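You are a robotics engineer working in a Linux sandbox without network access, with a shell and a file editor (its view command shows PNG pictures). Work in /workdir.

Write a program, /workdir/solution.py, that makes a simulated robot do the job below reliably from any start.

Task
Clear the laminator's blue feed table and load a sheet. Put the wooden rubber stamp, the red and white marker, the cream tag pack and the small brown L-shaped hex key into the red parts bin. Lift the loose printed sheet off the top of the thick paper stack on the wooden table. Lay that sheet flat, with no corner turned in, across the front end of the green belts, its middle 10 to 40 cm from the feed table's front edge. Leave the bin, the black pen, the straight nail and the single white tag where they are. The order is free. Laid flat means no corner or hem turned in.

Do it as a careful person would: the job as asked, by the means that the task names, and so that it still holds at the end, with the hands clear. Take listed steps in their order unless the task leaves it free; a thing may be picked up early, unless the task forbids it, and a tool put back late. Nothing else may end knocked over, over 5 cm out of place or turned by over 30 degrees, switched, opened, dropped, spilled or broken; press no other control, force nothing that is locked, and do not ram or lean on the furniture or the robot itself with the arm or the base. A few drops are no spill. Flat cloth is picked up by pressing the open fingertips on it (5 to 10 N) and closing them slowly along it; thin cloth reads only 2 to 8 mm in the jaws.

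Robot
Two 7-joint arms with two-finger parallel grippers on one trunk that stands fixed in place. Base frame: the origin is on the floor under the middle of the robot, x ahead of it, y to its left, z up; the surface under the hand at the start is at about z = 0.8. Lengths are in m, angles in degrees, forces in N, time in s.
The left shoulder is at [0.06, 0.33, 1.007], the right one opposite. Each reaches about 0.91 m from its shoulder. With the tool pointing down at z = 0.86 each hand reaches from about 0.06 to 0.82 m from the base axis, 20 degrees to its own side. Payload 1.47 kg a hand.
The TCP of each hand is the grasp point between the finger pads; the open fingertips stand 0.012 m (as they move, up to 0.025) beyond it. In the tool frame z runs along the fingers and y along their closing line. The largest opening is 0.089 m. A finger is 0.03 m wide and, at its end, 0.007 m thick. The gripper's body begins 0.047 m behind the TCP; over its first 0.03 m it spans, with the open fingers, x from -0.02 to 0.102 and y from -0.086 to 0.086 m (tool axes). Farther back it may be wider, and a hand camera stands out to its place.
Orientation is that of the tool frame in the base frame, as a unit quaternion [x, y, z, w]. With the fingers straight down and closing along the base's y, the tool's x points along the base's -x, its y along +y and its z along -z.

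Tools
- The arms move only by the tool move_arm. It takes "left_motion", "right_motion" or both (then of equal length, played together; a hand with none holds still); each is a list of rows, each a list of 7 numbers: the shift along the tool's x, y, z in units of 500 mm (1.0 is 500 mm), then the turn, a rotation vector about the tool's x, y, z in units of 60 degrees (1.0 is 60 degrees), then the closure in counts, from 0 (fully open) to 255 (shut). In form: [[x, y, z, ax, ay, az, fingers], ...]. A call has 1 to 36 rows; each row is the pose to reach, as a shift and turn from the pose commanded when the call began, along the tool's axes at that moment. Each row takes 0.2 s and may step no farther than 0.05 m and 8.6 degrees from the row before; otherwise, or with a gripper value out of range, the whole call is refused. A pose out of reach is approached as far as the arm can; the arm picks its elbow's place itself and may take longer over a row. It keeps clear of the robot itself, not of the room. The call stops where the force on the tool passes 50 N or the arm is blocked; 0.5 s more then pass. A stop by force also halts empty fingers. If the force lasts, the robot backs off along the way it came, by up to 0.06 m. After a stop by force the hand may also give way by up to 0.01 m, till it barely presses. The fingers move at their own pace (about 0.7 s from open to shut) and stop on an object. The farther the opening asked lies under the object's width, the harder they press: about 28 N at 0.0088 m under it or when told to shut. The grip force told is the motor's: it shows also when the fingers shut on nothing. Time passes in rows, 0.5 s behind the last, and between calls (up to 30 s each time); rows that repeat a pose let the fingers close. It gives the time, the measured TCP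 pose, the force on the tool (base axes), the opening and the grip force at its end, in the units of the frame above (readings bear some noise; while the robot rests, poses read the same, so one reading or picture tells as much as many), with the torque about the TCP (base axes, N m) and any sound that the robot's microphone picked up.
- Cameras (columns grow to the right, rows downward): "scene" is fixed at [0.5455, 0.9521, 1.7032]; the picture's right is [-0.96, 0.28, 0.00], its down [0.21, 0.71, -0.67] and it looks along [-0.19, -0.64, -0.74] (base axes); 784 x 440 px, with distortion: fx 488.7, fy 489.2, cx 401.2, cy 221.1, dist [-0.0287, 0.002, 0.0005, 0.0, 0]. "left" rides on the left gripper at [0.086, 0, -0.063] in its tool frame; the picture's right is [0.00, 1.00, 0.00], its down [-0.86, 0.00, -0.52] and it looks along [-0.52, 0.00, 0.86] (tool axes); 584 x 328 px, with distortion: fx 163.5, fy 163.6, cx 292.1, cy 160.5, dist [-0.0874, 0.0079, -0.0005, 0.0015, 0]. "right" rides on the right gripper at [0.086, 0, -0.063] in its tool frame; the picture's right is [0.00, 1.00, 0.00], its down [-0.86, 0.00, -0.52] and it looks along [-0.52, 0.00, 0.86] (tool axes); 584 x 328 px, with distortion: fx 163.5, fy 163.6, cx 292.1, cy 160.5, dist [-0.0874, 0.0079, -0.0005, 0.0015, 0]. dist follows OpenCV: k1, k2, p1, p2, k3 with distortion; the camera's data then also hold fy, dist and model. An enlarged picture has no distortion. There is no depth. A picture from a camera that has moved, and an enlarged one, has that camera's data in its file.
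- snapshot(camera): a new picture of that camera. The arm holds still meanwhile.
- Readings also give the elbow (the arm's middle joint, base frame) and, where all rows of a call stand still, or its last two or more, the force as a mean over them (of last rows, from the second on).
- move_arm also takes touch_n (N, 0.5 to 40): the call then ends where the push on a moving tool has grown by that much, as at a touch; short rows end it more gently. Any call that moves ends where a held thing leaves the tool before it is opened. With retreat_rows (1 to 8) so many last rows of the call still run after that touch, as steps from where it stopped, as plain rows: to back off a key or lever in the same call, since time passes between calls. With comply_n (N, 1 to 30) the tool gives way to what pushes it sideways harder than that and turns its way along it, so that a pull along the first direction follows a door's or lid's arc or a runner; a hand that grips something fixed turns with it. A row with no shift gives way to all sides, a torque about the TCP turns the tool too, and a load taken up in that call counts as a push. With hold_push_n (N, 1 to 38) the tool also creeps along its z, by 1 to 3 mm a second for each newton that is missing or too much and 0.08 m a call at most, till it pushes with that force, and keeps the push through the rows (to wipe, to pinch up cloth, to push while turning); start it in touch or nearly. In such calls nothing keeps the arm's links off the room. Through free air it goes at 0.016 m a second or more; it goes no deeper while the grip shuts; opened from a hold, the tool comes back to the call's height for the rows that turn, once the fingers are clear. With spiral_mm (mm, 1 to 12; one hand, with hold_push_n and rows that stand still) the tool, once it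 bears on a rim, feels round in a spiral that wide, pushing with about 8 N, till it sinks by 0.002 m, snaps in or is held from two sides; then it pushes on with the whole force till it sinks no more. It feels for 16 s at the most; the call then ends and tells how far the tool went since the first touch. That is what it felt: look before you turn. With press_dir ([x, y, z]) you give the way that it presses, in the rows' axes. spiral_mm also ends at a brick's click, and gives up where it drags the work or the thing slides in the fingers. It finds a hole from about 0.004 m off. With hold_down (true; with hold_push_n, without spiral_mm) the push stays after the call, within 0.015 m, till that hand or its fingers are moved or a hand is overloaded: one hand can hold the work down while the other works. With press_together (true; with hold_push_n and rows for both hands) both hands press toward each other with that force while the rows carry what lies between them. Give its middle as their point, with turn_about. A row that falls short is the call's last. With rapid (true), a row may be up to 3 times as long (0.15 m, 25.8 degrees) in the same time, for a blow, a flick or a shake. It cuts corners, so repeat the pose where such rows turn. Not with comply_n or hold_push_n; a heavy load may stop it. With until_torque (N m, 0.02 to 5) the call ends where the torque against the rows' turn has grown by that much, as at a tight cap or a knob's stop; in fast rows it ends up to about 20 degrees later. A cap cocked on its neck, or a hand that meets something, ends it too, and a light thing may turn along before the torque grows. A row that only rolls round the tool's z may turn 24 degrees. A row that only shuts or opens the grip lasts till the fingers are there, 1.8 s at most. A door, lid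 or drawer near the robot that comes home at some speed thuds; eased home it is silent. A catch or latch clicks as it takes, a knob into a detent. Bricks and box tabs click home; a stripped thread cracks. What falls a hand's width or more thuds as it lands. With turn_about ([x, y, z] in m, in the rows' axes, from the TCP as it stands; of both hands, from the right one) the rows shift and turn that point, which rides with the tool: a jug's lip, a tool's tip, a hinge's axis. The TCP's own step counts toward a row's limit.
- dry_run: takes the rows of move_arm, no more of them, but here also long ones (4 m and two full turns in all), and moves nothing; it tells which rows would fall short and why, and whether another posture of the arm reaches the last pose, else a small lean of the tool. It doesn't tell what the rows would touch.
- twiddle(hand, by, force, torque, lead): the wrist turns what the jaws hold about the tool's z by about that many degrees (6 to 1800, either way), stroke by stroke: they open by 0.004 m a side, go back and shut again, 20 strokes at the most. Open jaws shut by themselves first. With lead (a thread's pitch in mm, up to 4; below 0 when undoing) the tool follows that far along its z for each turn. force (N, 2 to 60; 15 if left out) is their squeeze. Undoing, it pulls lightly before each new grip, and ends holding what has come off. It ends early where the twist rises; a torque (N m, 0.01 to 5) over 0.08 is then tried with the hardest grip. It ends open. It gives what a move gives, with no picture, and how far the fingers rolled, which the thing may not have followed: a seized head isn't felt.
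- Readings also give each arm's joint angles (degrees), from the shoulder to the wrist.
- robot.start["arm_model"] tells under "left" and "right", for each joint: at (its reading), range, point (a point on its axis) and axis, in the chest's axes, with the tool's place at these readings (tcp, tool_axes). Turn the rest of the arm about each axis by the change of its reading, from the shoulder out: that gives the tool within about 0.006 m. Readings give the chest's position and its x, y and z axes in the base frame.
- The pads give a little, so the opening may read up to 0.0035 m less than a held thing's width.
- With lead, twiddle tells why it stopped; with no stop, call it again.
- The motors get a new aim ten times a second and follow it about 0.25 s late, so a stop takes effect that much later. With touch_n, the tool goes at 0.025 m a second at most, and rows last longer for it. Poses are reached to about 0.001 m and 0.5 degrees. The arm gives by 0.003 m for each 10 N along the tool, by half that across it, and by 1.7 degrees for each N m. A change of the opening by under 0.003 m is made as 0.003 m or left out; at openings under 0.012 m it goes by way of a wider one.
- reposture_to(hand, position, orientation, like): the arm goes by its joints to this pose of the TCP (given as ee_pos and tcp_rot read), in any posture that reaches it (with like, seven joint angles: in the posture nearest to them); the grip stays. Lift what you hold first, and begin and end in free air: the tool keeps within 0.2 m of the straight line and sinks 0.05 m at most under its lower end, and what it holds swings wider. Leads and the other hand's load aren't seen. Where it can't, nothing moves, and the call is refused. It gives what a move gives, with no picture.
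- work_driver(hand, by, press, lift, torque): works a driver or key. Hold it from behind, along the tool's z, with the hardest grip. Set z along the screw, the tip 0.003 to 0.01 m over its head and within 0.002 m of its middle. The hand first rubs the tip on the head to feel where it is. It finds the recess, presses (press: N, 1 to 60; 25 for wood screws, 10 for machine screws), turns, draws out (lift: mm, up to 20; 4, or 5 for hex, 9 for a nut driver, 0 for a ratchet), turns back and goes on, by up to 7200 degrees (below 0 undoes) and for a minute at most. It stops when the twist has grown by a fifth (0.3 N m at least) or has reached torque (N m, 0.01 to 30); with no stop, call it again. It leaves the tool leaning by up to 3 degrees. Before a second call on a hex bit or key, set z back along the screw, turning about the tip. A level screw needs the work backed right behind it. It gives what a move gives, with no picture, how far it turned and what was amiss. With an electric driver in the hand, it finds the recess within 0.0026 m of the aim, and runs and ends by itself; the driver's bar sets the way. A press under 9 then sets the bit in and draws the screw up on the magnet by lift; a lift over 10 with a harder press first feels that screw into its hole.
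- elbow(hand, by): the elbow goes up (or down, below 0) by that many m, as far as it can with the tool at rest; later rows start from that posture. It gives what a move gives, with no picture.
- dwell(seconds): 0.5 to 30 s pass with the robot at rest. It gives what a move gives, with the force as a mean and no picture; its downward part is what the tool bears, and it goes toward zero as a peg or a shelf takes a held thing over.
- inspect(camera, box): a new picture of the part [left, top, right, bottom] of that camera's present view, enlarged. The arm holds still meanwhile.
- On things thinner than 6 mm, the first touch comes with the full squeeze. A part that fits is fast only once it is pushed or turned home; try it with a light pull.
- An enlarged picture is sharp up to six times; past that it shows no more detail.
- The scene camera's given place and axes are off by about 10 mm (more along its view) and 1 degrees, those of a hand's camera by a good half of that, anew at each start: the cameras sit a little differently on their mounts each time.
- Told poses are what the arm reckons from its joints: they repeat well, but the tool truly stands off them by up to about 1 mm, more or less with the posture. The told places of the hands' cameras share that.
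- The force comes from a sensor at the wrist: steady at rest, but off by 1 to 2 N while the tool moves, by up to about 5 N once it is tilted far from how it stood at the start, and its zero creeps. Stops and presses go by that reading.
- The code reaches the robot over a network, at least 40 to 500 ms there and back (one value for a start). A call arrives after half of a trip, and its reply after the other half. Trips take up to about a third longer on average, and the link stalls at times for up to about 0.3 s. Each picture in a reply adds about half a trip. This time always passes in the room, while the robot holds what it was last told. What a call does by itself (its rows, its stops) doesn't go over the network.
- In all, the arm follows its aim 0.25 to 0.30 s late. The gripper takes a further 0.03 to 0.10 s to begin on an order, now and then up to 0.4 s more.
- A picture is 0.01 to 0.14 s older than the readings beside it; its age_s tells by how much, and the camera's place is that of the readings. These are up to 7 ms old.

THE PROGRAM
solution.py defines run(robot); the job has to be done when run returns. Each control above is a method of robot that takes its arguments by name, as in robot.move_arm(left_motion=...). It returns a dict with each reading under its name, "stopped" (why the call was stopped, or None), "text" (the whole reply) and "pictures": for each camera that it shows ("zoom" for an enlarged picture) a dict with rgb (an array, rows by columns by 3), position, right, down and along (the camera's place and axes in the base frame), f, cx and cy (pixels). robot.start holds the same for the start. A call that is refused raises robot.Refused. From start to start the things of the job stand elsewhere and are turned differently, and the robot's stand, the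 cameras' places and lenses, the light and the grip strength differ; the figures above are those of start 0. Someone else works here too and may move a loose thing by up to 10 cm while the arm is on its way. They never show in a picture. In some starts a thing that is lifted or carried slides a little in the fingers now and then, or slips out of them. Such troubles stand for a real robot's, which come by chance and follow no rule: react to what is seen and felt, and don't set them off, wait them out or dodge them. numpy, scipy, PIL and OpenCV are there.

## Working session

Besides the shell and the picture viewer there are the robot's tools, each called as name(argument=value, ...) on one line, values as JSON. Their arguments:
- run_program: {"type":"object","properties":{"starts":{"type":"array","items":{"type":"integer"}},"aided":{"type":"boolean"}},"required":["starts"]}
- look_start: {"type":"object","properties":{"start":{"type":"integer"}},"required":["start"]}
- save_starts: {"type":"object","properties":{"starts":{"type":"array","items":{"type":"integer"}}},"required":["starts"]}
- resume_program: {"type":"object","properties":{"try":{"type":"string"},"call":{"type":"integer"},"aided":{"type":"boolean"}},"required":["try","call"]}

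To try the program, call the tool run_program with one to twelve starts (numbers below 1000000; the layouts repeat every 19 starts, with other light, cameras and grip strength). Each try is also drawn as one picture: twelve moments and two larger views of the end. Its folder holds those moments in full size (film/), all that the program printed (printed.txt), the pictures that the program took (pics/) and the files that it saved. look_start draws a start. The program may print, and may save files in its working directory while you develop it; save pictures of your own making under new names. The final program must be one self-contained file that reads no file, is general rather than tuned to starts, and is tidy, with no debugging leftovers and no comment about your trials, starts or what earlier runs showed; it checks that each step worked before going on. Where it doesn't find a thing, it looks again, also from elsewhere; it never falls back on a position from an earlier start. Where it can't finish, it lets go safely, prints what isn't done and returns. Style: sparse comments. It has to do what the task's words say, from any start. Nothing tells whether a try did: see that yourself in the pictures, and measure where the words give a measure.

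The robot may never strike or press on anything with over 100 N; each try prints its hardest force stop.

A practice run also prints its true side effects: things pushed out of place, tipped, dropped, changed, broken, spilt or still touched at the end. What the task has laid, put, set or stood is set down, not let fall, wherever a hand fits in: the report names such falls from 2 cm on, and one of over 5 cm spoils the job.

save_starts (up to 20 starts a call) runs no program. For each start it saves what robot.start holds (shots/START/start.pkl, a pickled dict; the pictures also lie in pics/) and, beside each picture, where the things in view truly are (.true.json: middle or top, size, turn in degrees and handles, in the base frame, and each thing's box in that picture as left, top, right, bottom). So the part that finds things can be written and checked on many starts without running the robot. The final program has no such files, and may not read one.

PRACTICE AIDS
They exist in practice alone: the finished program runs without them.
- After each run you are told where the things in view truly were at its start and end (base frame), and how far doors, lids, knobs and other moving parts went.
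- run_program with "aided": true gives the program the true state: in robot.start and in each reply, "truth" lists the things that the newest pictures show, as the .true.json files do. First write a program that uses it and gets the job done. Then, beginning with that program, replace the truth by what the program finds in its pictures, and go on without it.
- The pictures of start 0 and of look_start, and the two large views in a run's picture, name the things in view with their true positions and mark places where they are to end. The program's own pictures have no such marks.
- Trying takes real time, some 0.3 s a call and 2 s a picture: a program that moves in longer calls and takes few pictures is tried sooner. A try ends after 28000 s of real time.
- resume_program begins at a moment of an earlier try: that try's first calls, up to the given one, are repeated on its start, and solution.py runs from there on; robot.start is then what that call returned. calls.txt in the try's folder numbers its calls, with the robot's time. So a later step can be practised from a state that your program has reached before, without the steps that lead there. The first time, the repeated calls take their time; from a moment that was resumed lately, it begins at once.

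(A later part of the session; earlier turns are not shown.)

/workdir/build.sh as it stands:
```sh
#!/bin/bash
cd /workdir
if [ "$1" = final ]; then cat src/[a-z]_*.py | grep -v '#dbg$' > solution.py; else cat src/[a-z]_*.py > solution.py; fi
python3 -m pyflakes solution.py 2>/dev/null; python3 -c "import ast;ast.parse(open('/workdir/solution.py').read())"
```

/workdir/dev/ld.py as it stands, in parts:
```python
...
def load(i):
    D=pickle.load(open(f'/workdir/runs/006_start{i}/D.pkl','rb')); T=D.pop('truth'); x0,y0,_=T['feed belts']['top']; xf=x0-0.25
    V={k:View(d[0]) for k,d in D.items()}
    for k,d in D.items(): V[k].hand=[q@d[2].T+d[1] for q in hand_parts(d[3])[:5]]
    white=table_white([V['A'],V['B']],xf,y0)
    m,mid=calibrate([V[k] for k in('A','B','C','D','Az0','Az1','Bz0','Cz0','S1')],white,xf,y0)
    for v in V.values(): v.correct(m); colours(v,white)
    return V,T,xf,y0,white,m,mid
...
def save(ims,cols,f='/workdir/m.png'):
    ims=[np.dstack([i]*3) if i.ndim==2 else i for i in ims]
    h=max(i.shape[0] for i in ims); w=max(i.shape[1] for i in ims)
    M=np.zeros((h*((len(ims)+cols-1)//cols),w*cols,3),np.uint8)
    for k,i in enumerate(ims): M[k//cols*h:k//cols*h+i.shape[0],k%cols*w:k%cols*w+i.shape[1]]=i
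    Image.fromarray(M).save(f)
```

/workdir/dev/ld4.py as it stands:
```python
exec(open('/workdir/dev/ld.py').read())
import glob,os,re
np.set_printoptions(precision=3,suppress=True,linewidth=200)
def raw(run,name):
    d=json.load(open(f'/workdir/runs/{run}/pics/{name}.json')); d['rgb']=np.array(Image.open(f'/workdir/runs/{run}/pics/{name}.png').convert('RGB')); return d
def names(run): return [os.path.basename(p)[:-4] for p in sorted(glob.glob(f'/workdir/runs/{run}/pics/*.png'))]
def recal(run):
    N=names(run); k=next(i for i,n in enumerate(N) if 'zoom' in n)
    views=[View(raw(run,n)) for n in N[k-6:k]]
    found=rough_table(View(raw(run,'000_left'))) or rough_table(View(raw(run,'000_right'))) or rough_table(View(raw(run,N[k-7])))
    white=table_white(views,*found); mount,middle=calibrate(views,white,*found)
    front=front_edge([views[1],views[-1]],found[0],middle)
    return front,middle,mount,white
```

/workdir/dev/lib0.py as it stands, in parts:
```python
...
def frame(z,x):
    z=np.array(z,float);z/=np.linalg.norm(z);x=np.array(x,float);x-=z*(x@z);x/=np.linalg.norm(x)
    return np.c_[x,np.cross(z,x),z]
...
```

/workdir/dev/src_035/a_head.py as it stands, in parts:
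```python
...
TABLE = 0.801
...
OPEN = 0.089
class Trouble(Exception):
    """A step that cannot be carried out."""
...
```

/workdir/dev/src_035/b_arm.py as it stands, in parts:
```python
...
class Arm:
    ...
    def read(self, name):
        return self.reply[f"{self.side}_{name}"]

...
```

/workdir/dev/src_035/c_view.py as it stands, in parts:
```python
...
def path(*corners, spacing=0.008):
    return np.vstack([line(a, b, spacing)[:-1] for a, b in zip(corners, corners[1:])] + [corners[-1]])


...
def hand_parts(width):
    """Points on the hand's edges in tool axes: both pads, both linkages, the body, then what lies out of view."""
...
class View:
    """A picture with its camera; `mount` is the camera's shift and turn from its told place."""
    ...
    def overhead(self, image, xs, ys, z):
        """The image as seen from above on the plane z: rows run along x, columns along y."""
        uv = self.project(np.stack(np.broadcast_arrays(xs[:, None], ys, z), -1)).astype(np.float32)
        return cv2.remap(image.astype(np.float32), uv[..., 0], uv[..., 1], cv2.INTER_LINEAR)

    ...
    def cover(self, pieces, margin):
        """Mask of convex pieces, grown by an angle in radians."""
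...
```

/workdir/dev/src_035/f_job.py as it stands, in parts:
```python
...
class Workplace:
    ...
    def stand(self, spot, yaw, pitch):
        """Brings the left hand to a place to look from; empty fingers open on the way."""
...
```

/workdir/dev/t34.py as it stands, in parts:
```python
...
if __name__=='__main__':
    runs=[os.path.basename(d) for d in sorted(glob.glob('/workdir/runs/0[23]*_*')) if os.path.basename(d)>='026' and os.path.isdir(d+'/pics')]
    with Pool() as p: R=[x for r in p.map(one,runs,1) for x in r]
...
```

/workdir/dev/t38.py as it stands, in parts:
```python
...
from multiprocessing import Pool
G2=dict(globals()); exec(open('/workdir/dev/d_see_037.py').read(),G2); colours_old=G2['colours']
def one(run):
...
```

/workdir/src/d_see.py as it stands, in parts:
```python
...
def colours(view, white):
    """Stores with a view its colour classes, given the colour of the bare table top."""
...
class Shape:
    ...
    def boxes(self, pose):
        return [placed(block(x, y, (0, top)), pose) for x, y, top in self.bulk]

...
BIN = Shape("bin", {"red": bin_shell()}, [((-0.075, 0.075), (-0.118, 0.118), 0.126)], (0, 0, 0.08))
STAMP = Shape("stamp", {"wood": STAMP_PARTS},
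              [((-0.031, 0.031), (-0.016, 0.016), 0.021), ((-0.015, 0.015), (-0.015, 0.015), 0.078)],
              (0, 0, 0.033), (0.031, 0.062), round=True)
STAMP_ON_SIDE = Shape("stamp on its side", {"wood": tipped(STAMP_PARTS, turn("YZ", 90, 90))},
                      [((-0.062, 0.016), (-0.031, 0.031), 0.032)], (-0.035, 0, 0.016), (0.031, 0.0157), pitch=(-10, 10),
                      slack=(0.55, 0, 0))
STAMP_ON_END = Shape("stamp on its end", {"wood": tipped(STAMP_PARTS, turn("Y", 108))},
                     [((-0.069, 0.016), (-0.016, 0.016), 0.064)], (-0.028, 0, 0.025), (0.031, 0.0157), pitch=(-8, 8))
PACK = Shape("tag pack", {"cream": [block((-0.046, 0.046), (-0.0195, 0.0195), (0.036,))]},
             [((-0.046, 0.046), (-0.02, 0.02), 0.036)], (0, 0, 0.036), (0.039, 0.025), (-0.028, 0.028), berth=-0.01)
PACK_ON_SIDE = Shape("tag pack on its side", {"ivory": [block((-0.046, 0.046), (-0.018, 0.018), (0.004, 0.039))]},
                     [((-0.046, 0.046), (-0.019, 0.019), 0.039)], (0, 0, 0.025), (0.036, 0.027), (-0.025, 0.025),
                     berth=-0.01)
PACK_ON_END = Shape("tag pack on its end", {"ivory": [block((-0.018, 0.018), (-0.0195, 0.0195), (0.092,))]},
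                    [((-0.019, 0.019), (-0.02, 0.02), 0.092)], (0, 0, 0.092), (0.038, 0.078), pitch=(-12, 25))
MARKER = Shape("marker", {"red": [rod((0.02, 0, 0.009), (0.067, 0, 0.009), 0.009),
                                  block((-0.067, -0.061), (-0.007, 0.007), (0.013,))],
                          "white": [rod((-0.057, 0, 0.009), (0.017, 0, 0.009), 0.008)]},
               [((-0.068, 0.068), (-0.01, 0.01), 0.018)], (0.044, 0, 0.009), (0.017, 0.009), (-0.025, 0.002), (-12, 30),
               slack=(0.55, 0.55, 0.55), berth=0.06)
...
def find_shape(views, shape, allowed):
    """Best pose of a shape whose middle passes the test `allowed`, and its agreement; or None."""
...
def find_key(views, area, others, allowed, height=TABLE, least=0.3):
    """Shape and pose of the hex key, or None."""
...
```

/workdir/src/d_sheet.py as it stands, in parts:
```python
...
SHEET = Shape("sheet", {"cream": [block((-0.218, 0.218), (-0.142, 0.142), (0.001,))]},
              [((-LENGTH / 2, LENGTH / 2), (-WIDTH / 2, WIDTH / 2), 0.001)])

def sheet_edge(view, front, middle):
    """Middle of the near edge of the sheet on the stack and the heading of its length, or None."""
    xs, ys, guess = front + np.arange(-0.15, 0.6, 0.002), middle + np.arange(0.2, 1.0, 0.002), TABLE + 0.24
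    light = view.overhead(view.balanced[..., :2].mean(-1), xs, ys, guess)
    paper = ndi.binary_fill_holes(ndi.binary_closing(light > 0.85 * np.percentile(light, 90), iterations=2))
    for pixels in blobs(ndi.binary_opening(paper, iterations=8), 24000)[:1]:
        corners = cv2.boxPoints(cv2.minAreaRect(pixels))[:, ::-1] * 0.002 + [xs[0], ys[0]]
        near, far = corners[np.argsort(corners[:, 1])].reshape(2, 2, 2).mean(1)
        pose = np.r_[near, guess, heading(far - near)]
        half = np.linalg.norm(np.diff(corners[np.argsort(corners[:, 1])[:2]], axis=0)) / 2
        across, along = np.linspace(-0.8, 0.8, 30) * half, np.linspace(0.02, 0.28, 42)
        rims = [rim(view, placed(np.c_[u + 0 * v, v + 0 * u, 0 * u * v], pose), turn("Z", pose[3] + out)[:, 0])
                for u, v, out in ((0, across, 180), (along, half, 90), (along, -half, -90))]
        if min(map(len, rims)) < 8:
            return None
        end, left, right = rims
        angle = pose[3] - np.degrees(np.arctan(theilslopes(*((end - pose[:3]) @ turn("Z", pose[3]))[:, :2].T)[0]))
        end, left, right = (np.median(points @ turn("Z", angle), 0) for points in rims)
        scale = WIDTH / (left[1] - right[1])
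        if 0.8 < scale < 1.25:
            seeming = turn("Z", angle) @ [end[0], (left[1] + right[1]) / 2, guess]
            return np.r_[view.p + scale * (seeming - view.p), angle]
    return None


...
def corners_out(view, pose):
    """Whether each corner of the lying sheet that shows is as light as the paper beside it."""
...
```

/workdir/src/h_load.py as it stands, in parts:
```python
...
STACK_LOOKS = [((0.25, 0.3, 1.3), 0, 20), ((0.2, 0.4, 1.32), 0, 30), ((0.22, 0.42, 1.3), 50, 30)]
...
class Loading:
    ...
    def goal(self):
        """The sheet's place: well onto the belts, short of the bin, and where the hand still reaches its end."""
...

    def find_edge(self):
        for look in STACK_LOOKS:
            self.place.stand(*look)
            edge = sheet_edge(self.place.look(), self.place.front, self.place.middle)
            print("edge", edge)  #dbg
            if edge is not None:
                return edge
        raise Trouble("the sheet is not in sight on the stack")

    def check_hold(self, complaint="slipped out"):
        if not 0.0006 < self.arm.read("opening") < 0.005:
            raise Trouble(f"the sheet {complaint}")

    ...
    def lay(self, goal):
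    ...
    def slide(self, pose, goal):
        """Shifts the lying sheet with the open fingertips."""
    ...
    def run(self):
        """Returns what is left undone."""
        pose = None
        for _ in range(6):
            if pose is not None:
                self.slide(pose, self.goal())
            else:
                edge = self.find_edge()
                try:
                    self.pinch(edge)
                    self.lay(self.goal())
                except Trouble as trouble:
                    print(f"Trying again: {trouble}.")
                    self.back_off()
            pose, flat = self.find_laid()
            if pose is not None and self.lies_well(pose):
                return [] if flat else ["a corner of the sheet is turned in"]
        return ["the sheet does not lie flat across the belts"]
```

```bash
cd /workdir && cat > dev/t39.py <<'EOF'
exec(open('/workdir/dev/ld4.py').read())
import sys
from multiprocessing import Pool
raw0=raw; GAIN=[np.ones(3)]
def raw(run,name):
    d=raw0(run,name); d['rgb']=(d['rgb']*GAIN[0]).clip(0,255).astype(np.uint8); return d
def handed(run,n,mount,white,width=OPEN):
    d=raw(run,n); v=View(d,mount); p,R=v.told
    seatR=np.c_[[0,1,0],[-0.856,0,-0.517],[-0.517,0,0.856]]; T=R@seatR.T; q=p-T@[0.086,0,-0.063]
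    v.hand=[part@T.T+q for part in hand_parts(width)[:5]]
    return colours(v,white)
def measure(run):
    f,m,mount,white=recal(run); out={'cal':np.array([f,m])}
    A=names(run); N=[n for n in A if 'zoom' in n]
    al=lambda p:(p[...,0]>f+0.02)&(-0.37<p[...,1]-m)&(p[...,1]-m<0.245)&((abs(p[...,0]-f-0.54)>0.075)|(abs(p[...,1]-m)>0.118))
    vs=[handed(run,n,mount,white) for n in N[:3]]
    others=BIN.boxes(np.array([f+0.54,m,TABLE,0]))
    for v in vs: v.votes['red'][v.cover(others,0.005)]=0
    for name,shapes in (('stamp',(STAMP,STAMP_ON_SIDE,STAMP_ON_END)),('pack',(PACK,PACK_ON_SIDE,PACK_ON_END)),('marker',(MARKER,))):
        r=max([(sh,*x) for sh in shapes if (x:=find_shape(vs,sh,al))],key=lambda t:t[2],default=None)
        out[name]=r and r[1][:2]
        if r:
            others+=r[0].boxes(r[1])
            if r[0] is not shapes[0]: out[name+' as']=r[0].name
    k=find_key(vs,[f+0.02,m-0.37,f+0.8,m+0.37],others,lambda g:al(g)&(g[...,0]>f+0.096)&(g[...,1]<m+0.238)&(g[...,1]>m-0.35))
    out['key']=k and k[1][:2]
    P={n:json.load(open(f'/workdir/runs/{run}/pics/{n}.json'))['position'] for n in A}
    st=next(n for n in A if 'left' in n and abs(P[n][2]-1.389)<0.005 and int(n[:3])>100)
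    e=sheet_edge(handed(run,st,mount,white),f,m); out['edge']=None if e is None else e[:3]
    v=handed(run,next(n for n in N if n>st),mount,white)
    r=find_shape([v],SHEET,lambda p:p[0]>f and abs(p[1]-m)<0.3); out['laid']=r and r[0][:2]
    if r and not corners_out(v,r[0]): out['corner']='in'
    return out
def one(job):
    run,gains=job; lines=[]
    for g in gains:
        GAIN[0]=np.ones(3)*g
        try: o=measure(run)
        except Exception as e: lines.append(f'{run} {g} ERROR {e!r}'); continue
        if g==gains[0]: base=o
        lines.append(f'{run} {g} '+' '.join(f"{k}:{v if v is None or isinstance(v,str) else round(1000*np.linalg.norm(v-base[k])) if base.get(k) is not None else 'new'}" for k,v in o.items()))
    return lines
if __name__=='__main__':
    jobs=[(r,[1,1.08,1.16,1.25]) for r in('026_start147','036_start234','038_start249','036_start231','035_start196')]+[(r,[1,0.85,0.7]) for r in('038_start254','026_start140')]
    with Pool() as p:
        for L in p.map(one,jobs,1): print('\n'.join(L))
EOF
time python3 dev/t39.py
```

```text
   key quality 0.9 1
   key quality 0.9 1
   key quality 0.9 1
   key quality 0.9 1
   key quality 0.4 0
   key quality 0.41 0
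   key quality 0.49 1
   key quality 0.59 -1
   key quality 0.68 1
   key quality 0.67 1
   key quality 0.66 1
   key quality 0.75 1
   key quality 0.75 1
   key quality 0.72 1
   key quality 0.91 1
   key quality 0.92 1
   key quality 0.93 1
   key quality 0.94 1
   key quality 0.94 1
   key quality 0.94 1
   key quality 0.94 1
   key quality 0.94 1
   key quality 0.89 1
   key quality 0.89 1
   key quality 0.9 1
   key quality 0.9 1
026_start147 1 cal:0 stamp:0 pack:0 marker:0 key:0 edge:0 laid:0
026_start147 1.08 cal:0 stamp:1 pack:1 marker:0 key:0 edge:2 laid:1
026_start147 1.16 cal:0 stamp:0 pack:1 pack as:tag pack on its side marker:0 key:0 edge:None laid:None
026_start147 1.25 cal:1 stamp:0 pack:1 pack as:tag pack on its side marker:0 key:0 edge:None laid:None
036_start234 1 cal:0 stamp:0 pack:0 marker:0 key:0 edge:0 laid:0
036_start234 1.08 cal:0 stamp:0 pack:2 marker:0 key:0 edge:2 laid:0
036_start234 1.16 cal:1 stamp:1 pack:2 marker:0 key:0 edge:3 laid:1
036_start234 1.25 cal:1 stamp:0 pack:2 marker:0 key:0 edge:None laid:0
038_start249 1 cal:0 stamp:0 pack:0 marker:0 key:0 edge:0 laid:0
038_start249 1.08 cal:1 stamp:1 pack:1 marker:0 key:0 edge:1 laid:None
038_start249 1.16 cal:1 stamp:1 pack:2 pack as:tag pack on its side marker:0 key:1 edge:None laid:None
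038_start249 1.25 cal:1 stamp:0 pack:None marker:1 key:221 edge:None laid:None
036_start231 1 cal:0 stamp:0 pack:0 marker:0 key:0 edge:0 laid:0
036_start231 1.08 cal:0 stamp:0 pack:0 marker:0 key:0 edge:1 laid:1
036_start231 1.16 cal:0 stamp:1 pack:1 marker:1 key:0 edge:1 laid:1
036_start231 1.25 cal:1 stamp:0 pack:3 marker:1 key:0 edge:1 laid:None
035_start196 1 cal:0 stamp:0 pack:0 marker:0 key:0 edge:0 laid:0
035_start196 1.08 cal:0 stamp:0 pack:1 marker:0 key:0 edge:0 laid:2
035_start196 1.16 cal:0 stamp:1 pack:2 marker:0 key:0 edge:1 laid:1
035_start196 1.25 cal:1 stamp:0 pack:None marker:0 key:0 edge:None laid:9
038_start254 1 cal:0 stamp:0 pack:0 marker:0 key:0 edge:0 laid:0
038_start254 0.85 cal:1 stamp:0 pack:0 marker:0 key:1 edge:0 laid:1
038_start254 0.7 cal:2 stamp:0 pack:1 marker:0 key:1 edge:0 laid:1
026_start140 1 cal:0 stamp:0 pack:0 marker:0 key:0 edge:0 laid:0
026_start140 0.85 cal:0 stamp:1 pack:0 marker:0 key:0 edge:0 laid:1
026_start140 0.7 cal:1 stamp:1 pack:0 marker:1 key:0 edge:0 laid:1
real	0m31.289s
user	0m56.634s
sys	0m2.502s
```

```bash
cd /workdir && cat > dev/t40.py <<'EOF'
exec(open('/workdir/dev/t39.py').read().split('def measure')[0])
ims=[]
for run,g in (('026_start147',1.16),('038_start249',1.16),('036_start234',1.25),('035_start196',1.25)):
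    GAIN[0]=np.ones(3)*g; f,m,mount,white=recal(run); A=names(run)
    P={n:json.load(open(f'/workdir/runs/{run}/pics/{n}.json'))['position'] for n in A}
    st=next(n for n in A if 'left' in n and abs(P[n][2]-1.389)<0.005 and int(n[:3])>100)
    v=handed(run,st,mount,white)
    xs, ys, guess = f + np.arange(-0.15, 0.6, 0.002), m + np.arange(0.2, 1.0, 0.002), TABLE + 0.24
    top=v.overhead(v.balanced,xs,ys,guess); row=[v.overhead(v.rgb,xs,ys,guess).astype(np.uint8)]
    for light,share in ((top[...,:2].mean(-1),0.85),(top[...,:2].mean(-1),0.96),(top[...,1],0.96)):
        paper = ndi.binary_fill_holes(ndi.binary_closing(light > share * np.percentile(light, 90), iterations=2))
        row.append(np.dstack([ndi.binary_opening(paper,iterations=8).astype(np.uint8)*255]*3))
    ims+=[cv2.resize(i,(200,188)) for i in row]
save(ims,8)
EOF
python3 dev/t40.py
```

```text
(no output)
```

View /workdir/m.png

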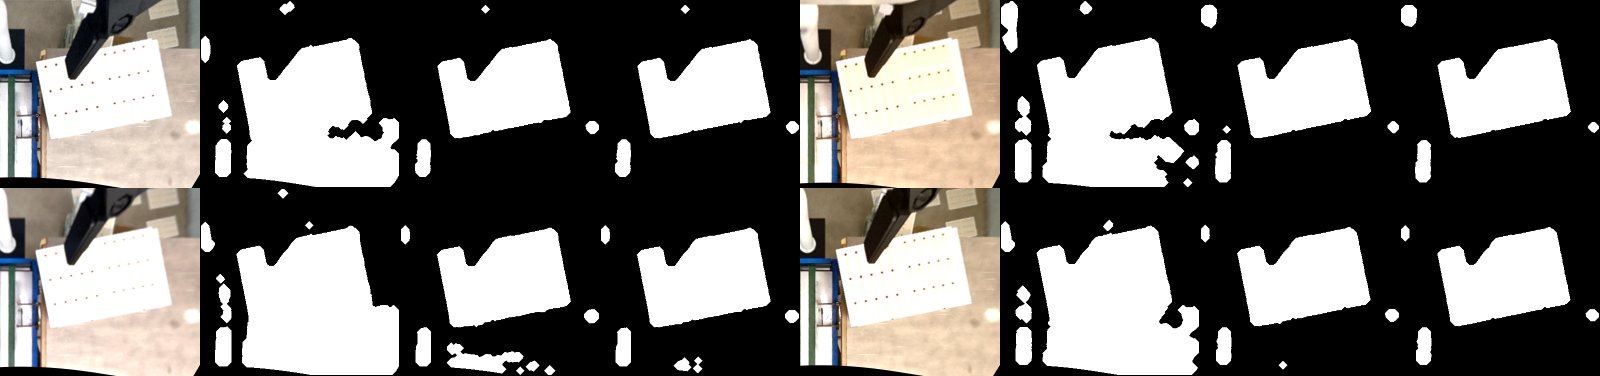

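```bash
cd /workdir && python3 - <<'EOF'
p='src/d_sheet.py'; s=open(p).read()
s=s.replace('''def sheet_edge(view, front, middle):
    """Middle of the near edge of the sheet on the stack and the heading of its length, or None."""
''','''def sheet_edge(view, front, middle, share):
    """Middle of the near edge of the sheet on the stack and the heading of its length, or None.

    What has more than `share` of the highest brightness counts as paper."""
''').replace("light > 0.85 * np.percentile","light > share * np.percentile")
s=s.replace('''        corners = cv2.boxPoints(cv2.minAreaRect(pixels))[:, ::-1] * 0.002 + [xs[0], ys[0]]
''','''        frame = cv2.minAreaRect(pixels)
        corners = cv2.boxPoints(frame)[:, ::-1] * 0.002 + [xs[0], ys[0]]
''').replace('''        if min(map(len, rims)) < 8:
''','''        print("   fill", share, round(len(pixels) / np.prod(frame[1]), 2))  #dbg
        if min(map(len, rims)) < 8 or len(pixels) < 0.8 * np.prod(frame[1]):
''')
open(p,'w').write(s)
p='src/h_load.py'; s=open(p).read()
i=s.index("    def find_edge"); j=s.index("    def check_hold")
s=s[:i]+'''    def find_edge(self):
        for look in STACK_LOOKS:
            self.place.stand(*look)
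            view = self.place.look()
            for share in (0.85, 0.96):
                edge = sheet_edge(view, self.place.front, self.place.middle, share)
                print("edge", edge)  #dbg
                if edge is not None:
                    return edge
        raise Trouble("the sheet is not in sight on the stack")

'''+s[j:]
s=s.replace('''        pose = None
        for _ in range(6):
            if pose is not None:
                self.slide(pose, self.goal())
            else:
''','''        pose, laid = None, False
        for _ in range(6):
            if pose is not None:
                self.slide(pose, self.goal())
            elif laid:
                return ["the sheet was laid down, but cannot be made out on the belts"]
            else:
''').replace('''                    self.lay(self.goal())
''','''                    self.lay(self.goal())
                    laid = True
''')
open(p,'w').write(s)
EOF
cat > dev/t41.py <<'EOF'
exec(open('/workdir/dev/t39.py').read().split('def measure')[0])
fills=[]
_p=print
def print(*a):
    if a[0]=='   fill': fills.append(a[1:])
def one(job):
    run,gains=job; GAIN[0]=np.ones(3); f,m,mount,white=recal(run); A=names(run)
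    P={n:json.load(open(f'/workdir/runs/{run}/pics/{n}.json'))['position'] for n in A}
    st=next(n for n in A if 'left' in n and abs(P[n][2]-1.389)<0.005 and int(n[:3])>100)
    true=np.array([round((f-0.19)/0.05)*0.05+0.4405,round((m-0.115)/0.05)*0.05+0.4875,1.047]); out=[]
    for g in gains:
        GAIN[0]=np.ones(3)*g; v=handed(run,st,mount,white); fills.clear()
        e=next((e for s in(0.85,0.96) if (e:=sheet_edge(v,f,m,s)) is not None),None)
        out.append((None if e is None else round(1000*abs(e[:3]-true).max()),fills[-1] if fills else None))
    return run,out
if __name__=='__main__':
    with Pool() as p:
        for run,out in p.map(one,[(r,np.arange(1,1.33,0.02)) for r in('026_start147','036_start234','038_start249','036_start231','035_start196','035_start188','038_start261')],1):
            _p(run,' '.join(f"{e}{'*' if fl and fl[0]>0.9 else ''}" for e,fl in out),'min fill',min(fl[1] for e,fl in out if e is not None))
        R=p.map(one,[(os.path.basename(d),[1]) for d in sorted(glob.glob('/workdir/runs/03[35678]_*'))],1)
        _p(len(R),'errors',sorted(o[0][0] or 999 for r,o in R)[-8:],'fills',sorted(float(o[0][1][1]) for r,o in R if o[0][1])[:8],[(r,o) for r,o in R if o[0][0] is None or o[0][1][0]>0.9])
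EOF
time python3 dev/t41.py
```

```text
026_start147 1 1 2 1 2 2 2 2* 3* 3* 2* 3* 3* 3* 3* None* None* min fill 0.88
036_start234 1 2 2 2 2 2 3 3 4 4* 4* 4* 4* 5* 5* 5* 5* min fill 0.89
038_start249 3 3 3 3 3 3 11 3* 3* 3* 4* 3* 3* 4* 4* 4* 14* min fill 0.87
036_start231 2 2 2 2 2 2 2 2 2 2 2 2 2 3 18 2* 3* min fill 0.89
035_start196 2 2 2 2 2 2 2 2 2 2 2* 2* 2* 2* 2* 3* 2* min fill 0.9
035_start188 2 2 2 2 2 2 2 2 2 2 2 2 2 3 3 3 3 min fill 0.91
038_start261 2 2 2 1 1 2 1 1 1 1 1 1 1 0 0 0 0 min fill 0.92
60 errors [2, 2, 3, 3, 3, 4, 999, 999] fills [0.92, 0.92, 0.93, 0.93, 0.93, 0.93, 0.93, 0.93] []
real	0m24.572s
user	0m44.051s
sys	0m3.286s
```

```bash
cd /workdir && cat > dev/t42.py <<'EOF'
exec(open('/workdir/dev/ld4.py').read())
from multiprocessing import Pool
G2=dict(globals()); exec(open('/workdir/dev/d_see_037.py').read(),G2); colours_old=G2['colours']
def one(run):
    N=[n for n in names(run) if 'zoom' in n]; P=[json.load(open(f'/workdir/runs/{run}/pics/{n}.json'))['position'] for n in N]
    surv=[abs(p[2]-1.209)<0.004 for p in P]; out=[]; i=0; cal=None
    while i+2<len(N) and len(out)<24:
        if not all(surv[i:i+3]): i+=1; continue
        ds=[raw(run,n) for n in N[i:i+3]]; i+=3
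        if np.mean([(d['rgb'][...,0]>248).mean() for d in ds])<0.004: continue
        f,m,mount,white=cal=cal or recal(run)
        al=lambda p:p[0]>f+0.02 and -0.37<p[1]-m<0.245 and (abs(p[0]-f-0.54)>0.075 or abs(p[1]-m)>0.118)
        V=[[col(View(d,mount),white) for d in ds] for col in(colours_old,colours)]
        for vs in V:
            for v in vs: v.votes['red'][v.cover(BIN.boxes(np.array([f+0.54,m,TABLE,0])),0.005)]=0
        for shapes in((STAMP,STAMP_ON_SIDE,STAMP_ON_END),(PACK,PACK_ON_SIDE,PACK_ON_END),(MARKER,)):
            res=[]
            for vs in V:
                r=max([(sh.name,*x) for sh in shapes if (x:=find_shape(vs,sh,al))],key=lambda t:t[2],default=None)
                res.append(r and (r[0],tuple(np.round(r[1][:2],3).tolist()),int(r[2])))
            a,b=res
            same=(a is None and b is None) or (a and b and a[0]==b[0] and np.hypot(*np.subtract(a[1],b[1]))<0.003)
            out.append((bool(same),run,N[i-3],a,b))
    return out
if __name__=='__main__':
    runs=[os.path.basename(d) for d in sorted(glob.glob('/workdir/runs/0[23]*_*')) if os.path.basename(d)>='026' and os.path.isdir(d+'/pics')]
    with Pool() as p: R=[x for r in p.map(one,runs,1) for x in r]
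    print(len(runs),len(R))
    for x in R:
        if not x[0]: print(x[1:])
EOF
time python3 dev/t42.py
```

```text
105 408
('027_start32', '185_zoom', ('tag pack on its side', (0.582, 0.067), 1446), ('tag pack', (0.582, 0.069), 2647))
('032_start32', '029_zoom', ('tag pack on its end', (0.509, 0.13), 1218), ('tag pack', (0.498, 0.116), 2933))
('034_start32', '023_zoom', ('tag pack on its end', (0.48, 0.086), 658), ('tag pack', (0.493, 0.125), 7017))
('038_start249', '030_zoom', None, ('tag pack', (0.327, 0.112), 5953))
('038_start249', '166_zoom', None, ('tag pack', (0.329, 0.113), 5727))
('038_start249', '211_zoom', None, ('tag pack', (0.328, 0.113), 5832))
real	3m4.709s
user	5m53.921s
sys	0m1.855s
```

```bash
cd /workdir && ./build.sh final && awk 'length>120{print FNR": "length}' solution.py; grep -c dbg solution.py; md5sum solution.py; cp solution.py dev/solution_039.py; diff dev/solution_037.py solution.py; ls runs | tail -2
```

```text
0
bc454b5bb6eebae07e45a2bef6c38a87  solution.py
310,311c310,313
<     clipped = ndi.uniform_filter(view.rgb[..., 2], 3) > 248         # glare tells nothing of a tint
<     r, b = R / G, np.where(clipped, 1, B / G)
---
>     # In glare a clipped blue tells nothing of a tint, and a clipped red is judged by the blue.
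>     full_red, full_green, full_blue = np.moveaxis(cv2.blur(view.rgb, (3, 3)) > 248, -1, 0)
>     b = np.where(full_blue, 1, B / G)
>     r = np.maximum(R / G, full_red * (1.5 - 0.5 * b))
318c320
<         "cream": (r > 0.95) & (r < 1.17) & (b > 0.7) & (b < 0.925) & (G > 0.5 * level),
---
>         "cream": (r > 0.95) & (r < 1.17) & (b > 0.7) & (b < 0.925 + 0.03 * full_green) & (G > 0.5 * level),
327c329
<     view.votes["wood"][red] = view.votes["cream"][clipped] = view.votes["ivory"][clipped] = 0
---
>     view.votes["wood"][red] = view.votes["cream"][full_blue] = view.votes["ivory"][full_blue] = 0
631,632c633,636
< def sheet_edge(view, front, middle):
<     """Middle of the near edge of the sheet on the stack and the heading of its length, or None."""
---
> def sheet_edge(view, front, middle, share):
>     """Middle of the near edge of the sheet on the stack and the heading of its length, or None.
> 
>     What has more than `share` of the highest brightness counts as paper."""
635c639
<     paper = ndi.binary_fill_holes(ndi.binary_closing(light > 0.85 * np.percentile(light, 90), iterations=2))
---
>     paper = ndi.binary_fill_holes(ndi.binary_closing(light > share * np.percentile(light, 90), iterations=2))
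637c641,642
<         corners = cv2.boxPoints(cv2.minAreaRect(pixels))[:, ::-1] * 0.002 + [xs[0], ys[0]]
---
>         frame = cv2.minAreaRect(pixels)
>         corners = cv2.boxPoints(frame)[:, ::-1] * 0.002 + [xs[0], ys[0]]
644c649
<         if min(map(len, rims)) < 8:
---
>         if min(map(len, rims)) < 8 or len(pixels) < 0.8 * np.prod(frame[1]):
1290,1292c1295,1299
<             edge = sheet_edge(self.place.look(), self.place.front, self.place.middle)
<             if edge is not None:
<                 return edge
---
>             view = self.place.look()
>             for share in (0.85, 0.96):
>                 edge = sheet_edge(view, self.place.front, self.place.middle, share)
>                 if edge is not None:
>                     return edge
1365c1372
<         pose = None
---
>         pose, laid = None, False
1368a1376,1377
>             elif laid:
>                 return ["the sheet was laid down, but cannot be made out on the belts"]
1373a1383
>                     laid = True
038_start265
038_start266
```

run_program(starts=[249,32,147])

```text
start 249: the program ran to its end; ended at 339 s after 190 calls; force stops 0; side effects: none; picture: runs/039_start249/film.png
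truly, at the start (base frame, m): rubber stamp middle [0.509, 0.171, 0.84], turned -124.0 degrees; parts bin middle [0.73, 0.11, 0.864], turned 0.0 degrees; hex key middle [0.501, 0.019, 0.803], turned 103.0 degrees; outsize tag pack middle [0.326, 0.111, 0.819], turned 101.0 degrees; marker pen middle [0.403, -0.043, 0.809], turned -14.0 degrees; printed sheet middle [0.395, 0.711, 1.048], its own corners [[0.2, 0.905, 1.048], [0.291, 0.457, 1.048], [0.59, 0.518, 1.048], [0.499, 0.966, 1.048]], 100% lying open; feed belts top [0.44, 0.115, 0.802], turned -90.0 degrees
truly, at the end (base frame, m): rubber stamp middle [0.718, 0.04, 0.844], turned -1.0 degrees; parts bin middle [0.73, 0.11, 0.864], turned 0.0 degrees; hex key middle [0.75, 0.132, 0.814], turned 143.0 degrees; outsize tag pack middle [0.727, 0.101, 0.837], turned 180.0 degrees; marker pen middle [0.737, 0.114, 0.814], turned -58.0 degrees; printed sheet middle [0.437, 0.116, 0.802], its own corners [[0.287, 0.346, 0.802], [0.282, -0.111, 0.802], [0.587, -0.114, 0.802], [0.592, 0.343, 0.802]], 100% lying open; feed belts top [0.44, 0.115, 0.802], turned -90.0 degrees; front belt roller middle [0.254, 0.116, 0.774], turned to 0.0 degrees (shut 0.0, open 360.0)
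truly, parts that move: front belt roller turns from 0 (shut) to 360 (open) degrees: 0 at the start, 0 to 0 on the way, 0 at the end; side guide slides from 0 (shut) to 30 (open) mm: 0 at the start, 0 to 0 on the way, 0 at the end; guide clamp screw turns from 0 (shut) to 180 (open) degrees: 0 at the start, 0 to 0 on the way, 0 at the end; knee stop slides from 0 (shut) to 8 (open) mm: 0 at the start, 0 to 0 on the way, 0 at the end; conveyor belts slides from 0 (shut) to 500000 (open) mm: 0 at the start, 0 to 0 on the way, 0 at the end
Done.

start 32: the program ran to its end; ended at 309 s after 172 calls; force stops 0; side effects: none; picture: runs/039_start32/film.png
truly, at the start (base frame, m): rubber stamp middle [0.522, 0.218, 0.84], turned 151.0 degrees; parts bin middle [0.78, 0.06, 0.864], turned 0.0 degrees; hex key middle [0.363, 0.067, 0.803], turned -172.0 degrees; outsize tag pack middle [0.493, 0.125, 0.819], turned -165.0 degrees; marker pen middle [0.555, -0.089, 0.809], turned -27.0 degrees; printed sheet middle [0.445, 0.661, 1.048], its own corners [[0.25, 0.855, 1.048], [0.341, 0.407, 1.048], [0.64, 0.468, 1.048], [0.549, 0.916, 1.048]], 100% lying open; feed belts top [0.49, 0.065, 0.802], turned -90.0 degrees; front belt roller middle [0.304, 0.066, 0.774], turned to 0.0 degrees (shut 0.0, open 360.0)
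truly, at the end (base frame, m): rubber stamp middle [0.766, 0.011, 0.844], turned 114.0 degrees; parts bin middle [0.78, 0.06, 0.864], turned 0.0 degrees; outsize tag pack middle [0.787, 0.068, 0.834], turned 132.0 degrees; marker pen middle [0.826, 0.044, 0.816], turned -95.0 degrees; printed sheet middle [0.426, 0.064, 0.802], its own corners [[0.279, 0.296, 0.802], [0.268, -0.161, 0.802], [0.573, -0.168, 0.802], [0.584, 0.289, 0.802]], 100% lying open; feed belts top [0.49, 0.065, 0.802], turned -90.0 degrees; front belt roller middle [0.304, 0.066, 0.774], turned to 0.0 degrees (shut 0.0, open 360.0)
truly, parts that move: front belt roller turns from 0 (shut) to 360 (open) degrees: 0 at the start, 0 to 0 on the way, 0 at the end; side guide slides from 0 (shut) to 30 (open) mm: 0 at the start, 0 to 0 on the way, 0 at the end; guide clamp screw turns from 0 (shut) to 180 (open) degrees: 0 at the start, 0 to 0 on the way, 0 at the end; conveyor belts slides from 0 (shut) to 500000 (open) mm: 0 at the start, 0 to 0 on the way, 0 at the end
Done.

start 147: the program ran to its end; ended at 412 s after 204 calls; force stops 0; side effects: none; picture: runs/039_start147/film.png
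truly, at the start (base frame, m): rubber stamp middle [0.492, 0.156, 0.84], turned 6.0 degrees; parts bin middle [0.73, 0.16, 0.864], turned 0.0 degrees; hex key middle [0.444, 0.373, 0.803], turned -96.0 degrees; outsize tag pack middle [0.394, 0.22, 0.819], turned 22.0 degrees; marker pen middle [0.548, 0.03, 0.809], turned 1.0 degrees; printed sheet middle [0.395, 0.761, 1.048], its own corners [[0.2, 0.955, 1.048], [0.291, 0.507, 1.048], [0.59, 0.568, 1.048], [0.499, 1.016, 1.048]], 100% lying open; feed belts top [0.44, 0.165, 0.802], turned -90.0 degrees; guide clamp screw middle [0.5, 0.538, 0.859], turned to 0.0 degrees (shut 0.0, open 180.0); printed sheet bundle middle [0.394, 0.791, 1.032], turned -79.0 degrees; printed sheet bundle middle [0.395, 0.791, 1.009], turned -78.0 degrees; printed sheet bundle middle [0.396, 0.791, 0.987], turned -79.0 degrees; blank tag middle [0.486, 0.461, 0.8], its own corners [[0.434, 0.471, 0.8], [0.443, 0.43, 0.8], [0.539, 0.451, 0.8], [0.53, 0.492, 0.8]], 100% lying open; side guide middle [0.575, 0.447, 0.823], slid to 0.0 (shut 0.0, open 0.03); printed sheet bundle middle [0.395, 0.792, 0.964], turned -79.0 degrees; pen cap middle [0.551, 0.443, 0.805], turned -89.0 degrees; printed sheet bundle middle [0.395, 0.791, 0.941], turned -79.0 degrees
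truly, at the end (base frame, m): rubber stamp middle [0.712, 0.1, 0.844], turned -87.0 degrees; parts bin middle [0.73, 0.16, 0.864], turned 0.0 degrees; outsize tag pack middle [0.741, 0.157, 0.838], turned -1.0 degrees; marker pen middle [0.724, 0.157, 0.813], turned -62.0 degrees; printed sheet middle [0.429, 0.165, 0.802], its own corners [[0.274, 0.392, 0.802], [0.279, -0.065, 0.802], [0.584, -0.061, 0.802], [0.579, 0.395, 0.802]], 100% lying open; feed belts top [0.44, 0.165, 0.802], turned -90.0 degrees; front belt roller middle [0.254, 0.166, 0.774], turned to 0.0 degrees (shut 0.0, open 360.0)
truly, parts that move: guide clamp screw turns from 0 (shut) to 180 (open) degrees: 0 at the start, 0 to 0 on the way, 0 at the end; side guide slides from 0 (shut) to 30 (open) mm: 0 at the start, 0 to 0 on the way, 0 at the end; front belt roller turns from 0 (shut) to 360 (open) degrees: 0 at the start, 0 to 0 on the way, 0 at the end; conveyor belts slides from 0 (shut) to 500000 (open) mm: 0 at the start, 0 to 0 on the way, 0 at the end; knee stop slides from 0 (shut) to 8 (open) mm: 0 at the start, 0 to 0 on the way, 0 at the end
Done.
```

save_starts(starts=[1000,1001,1002,1003,1004,1005,1006,1007,1008,1009,1010,1011,1012,1013,1014,1015,1016,1017,1018,1019])

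```text
shots/1000: start.pkl, pics/000_scene.true.json, pics/000_right.true.json, pics/000_left.true.json
shots/1001: start.pkl, pics/000_scene.true.json, pics/000_right.true.json, pics/000_left.true.json
shots/1002: start.pkl, pics/000_scene.true.json, pics/000_right.true.json, pics/000_left.true.json
shots/1003: start.pkl, pics/000_scene.true.json, pics/000_right.true.json, pics/000_left.true.json
shots/1004: start.pkl, pics/000_scene.true.json, pics/000_right.true.json, pics/000_left.true.json
shots/1005: start.pkl, pics/000_scene.true.json, pics/000_right.true.json, pics/000_left.true.json
shots/1006: start.pkl, pics/000_scene.true.json, pics/000_right.true.json, pics/000_left.true.json
shots/1007: start.pkl, pics/000_scene.true.json, pics/000_right.true.json, pics/000_left.true.json
shots/1008: start.pkl, pics/000_scene.true.json, pics/000_right.true.json, pics/000_left.true.json
shots/1009: start.pkl, pics/000_scene.true.json, pics/000_right.true.json, pics/000_left.true.json
shots/1010: start.pkl, pics/000_scene.true.json, pics/000_right.true.json, pics/000_left.true.json
shots/1011: start.pkl, pics/000_scene.true.json, pics/000_right.true.json, pics/000_left.true.json
shots/1012: start.pkl, pics/000_scene.true.json, pics/000_right.true.json, pics/000_left.true.json
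shots/1013: start.pkl, pics/000_scene.true.json, pics/000_right.true.json, pics/000_left.true.json
shots/1014: start.pkl, pics/000_scene.true.json, pics/000_right.true.json, pics/000_left.true.json
shots/1015: start.pkl, pics/000_scene.true.json, pics/000_right.true.json, pics/000_left.true.json
shots/1016: start.pkl, pics/000_scene.true.json, pics/000_right.true.json, pics/000_left.true.json
shots/1017: start.pkl, pics/000_scene.true.json, pics/000_right.true.json, pics/000_left.true.json
shots/1018: start.pkl, pics/000_scene.true.json, pics/000_right.true.json, pics/000_left.true.json
shots/1019: start.pkl, pics/000_scene.true.json, pics/000_right.true.json, pics/000_left.true.json
```

```bash
cd /workdir && md5sum solution.py dev/solution_039.py && wc -l solution.py && grep -c dbg solution.py; ls runs | tail -5; ls shots | tail -25
```

```text
bc454b5bb6eebae07e45a2bef6c38a87  solution.py
bc454b5bb6eebae07e45a2bef6c38a87  dev/solution_039.py
1404 solution.py
0
038_start265
038_start266
039_start147
039_start249
039_start32
1011
1012
1013
1014
1015
1016
1017
1018
1019
11
12
13
14
15
16
17
18
2
3
4
5
6
7
8
9
```

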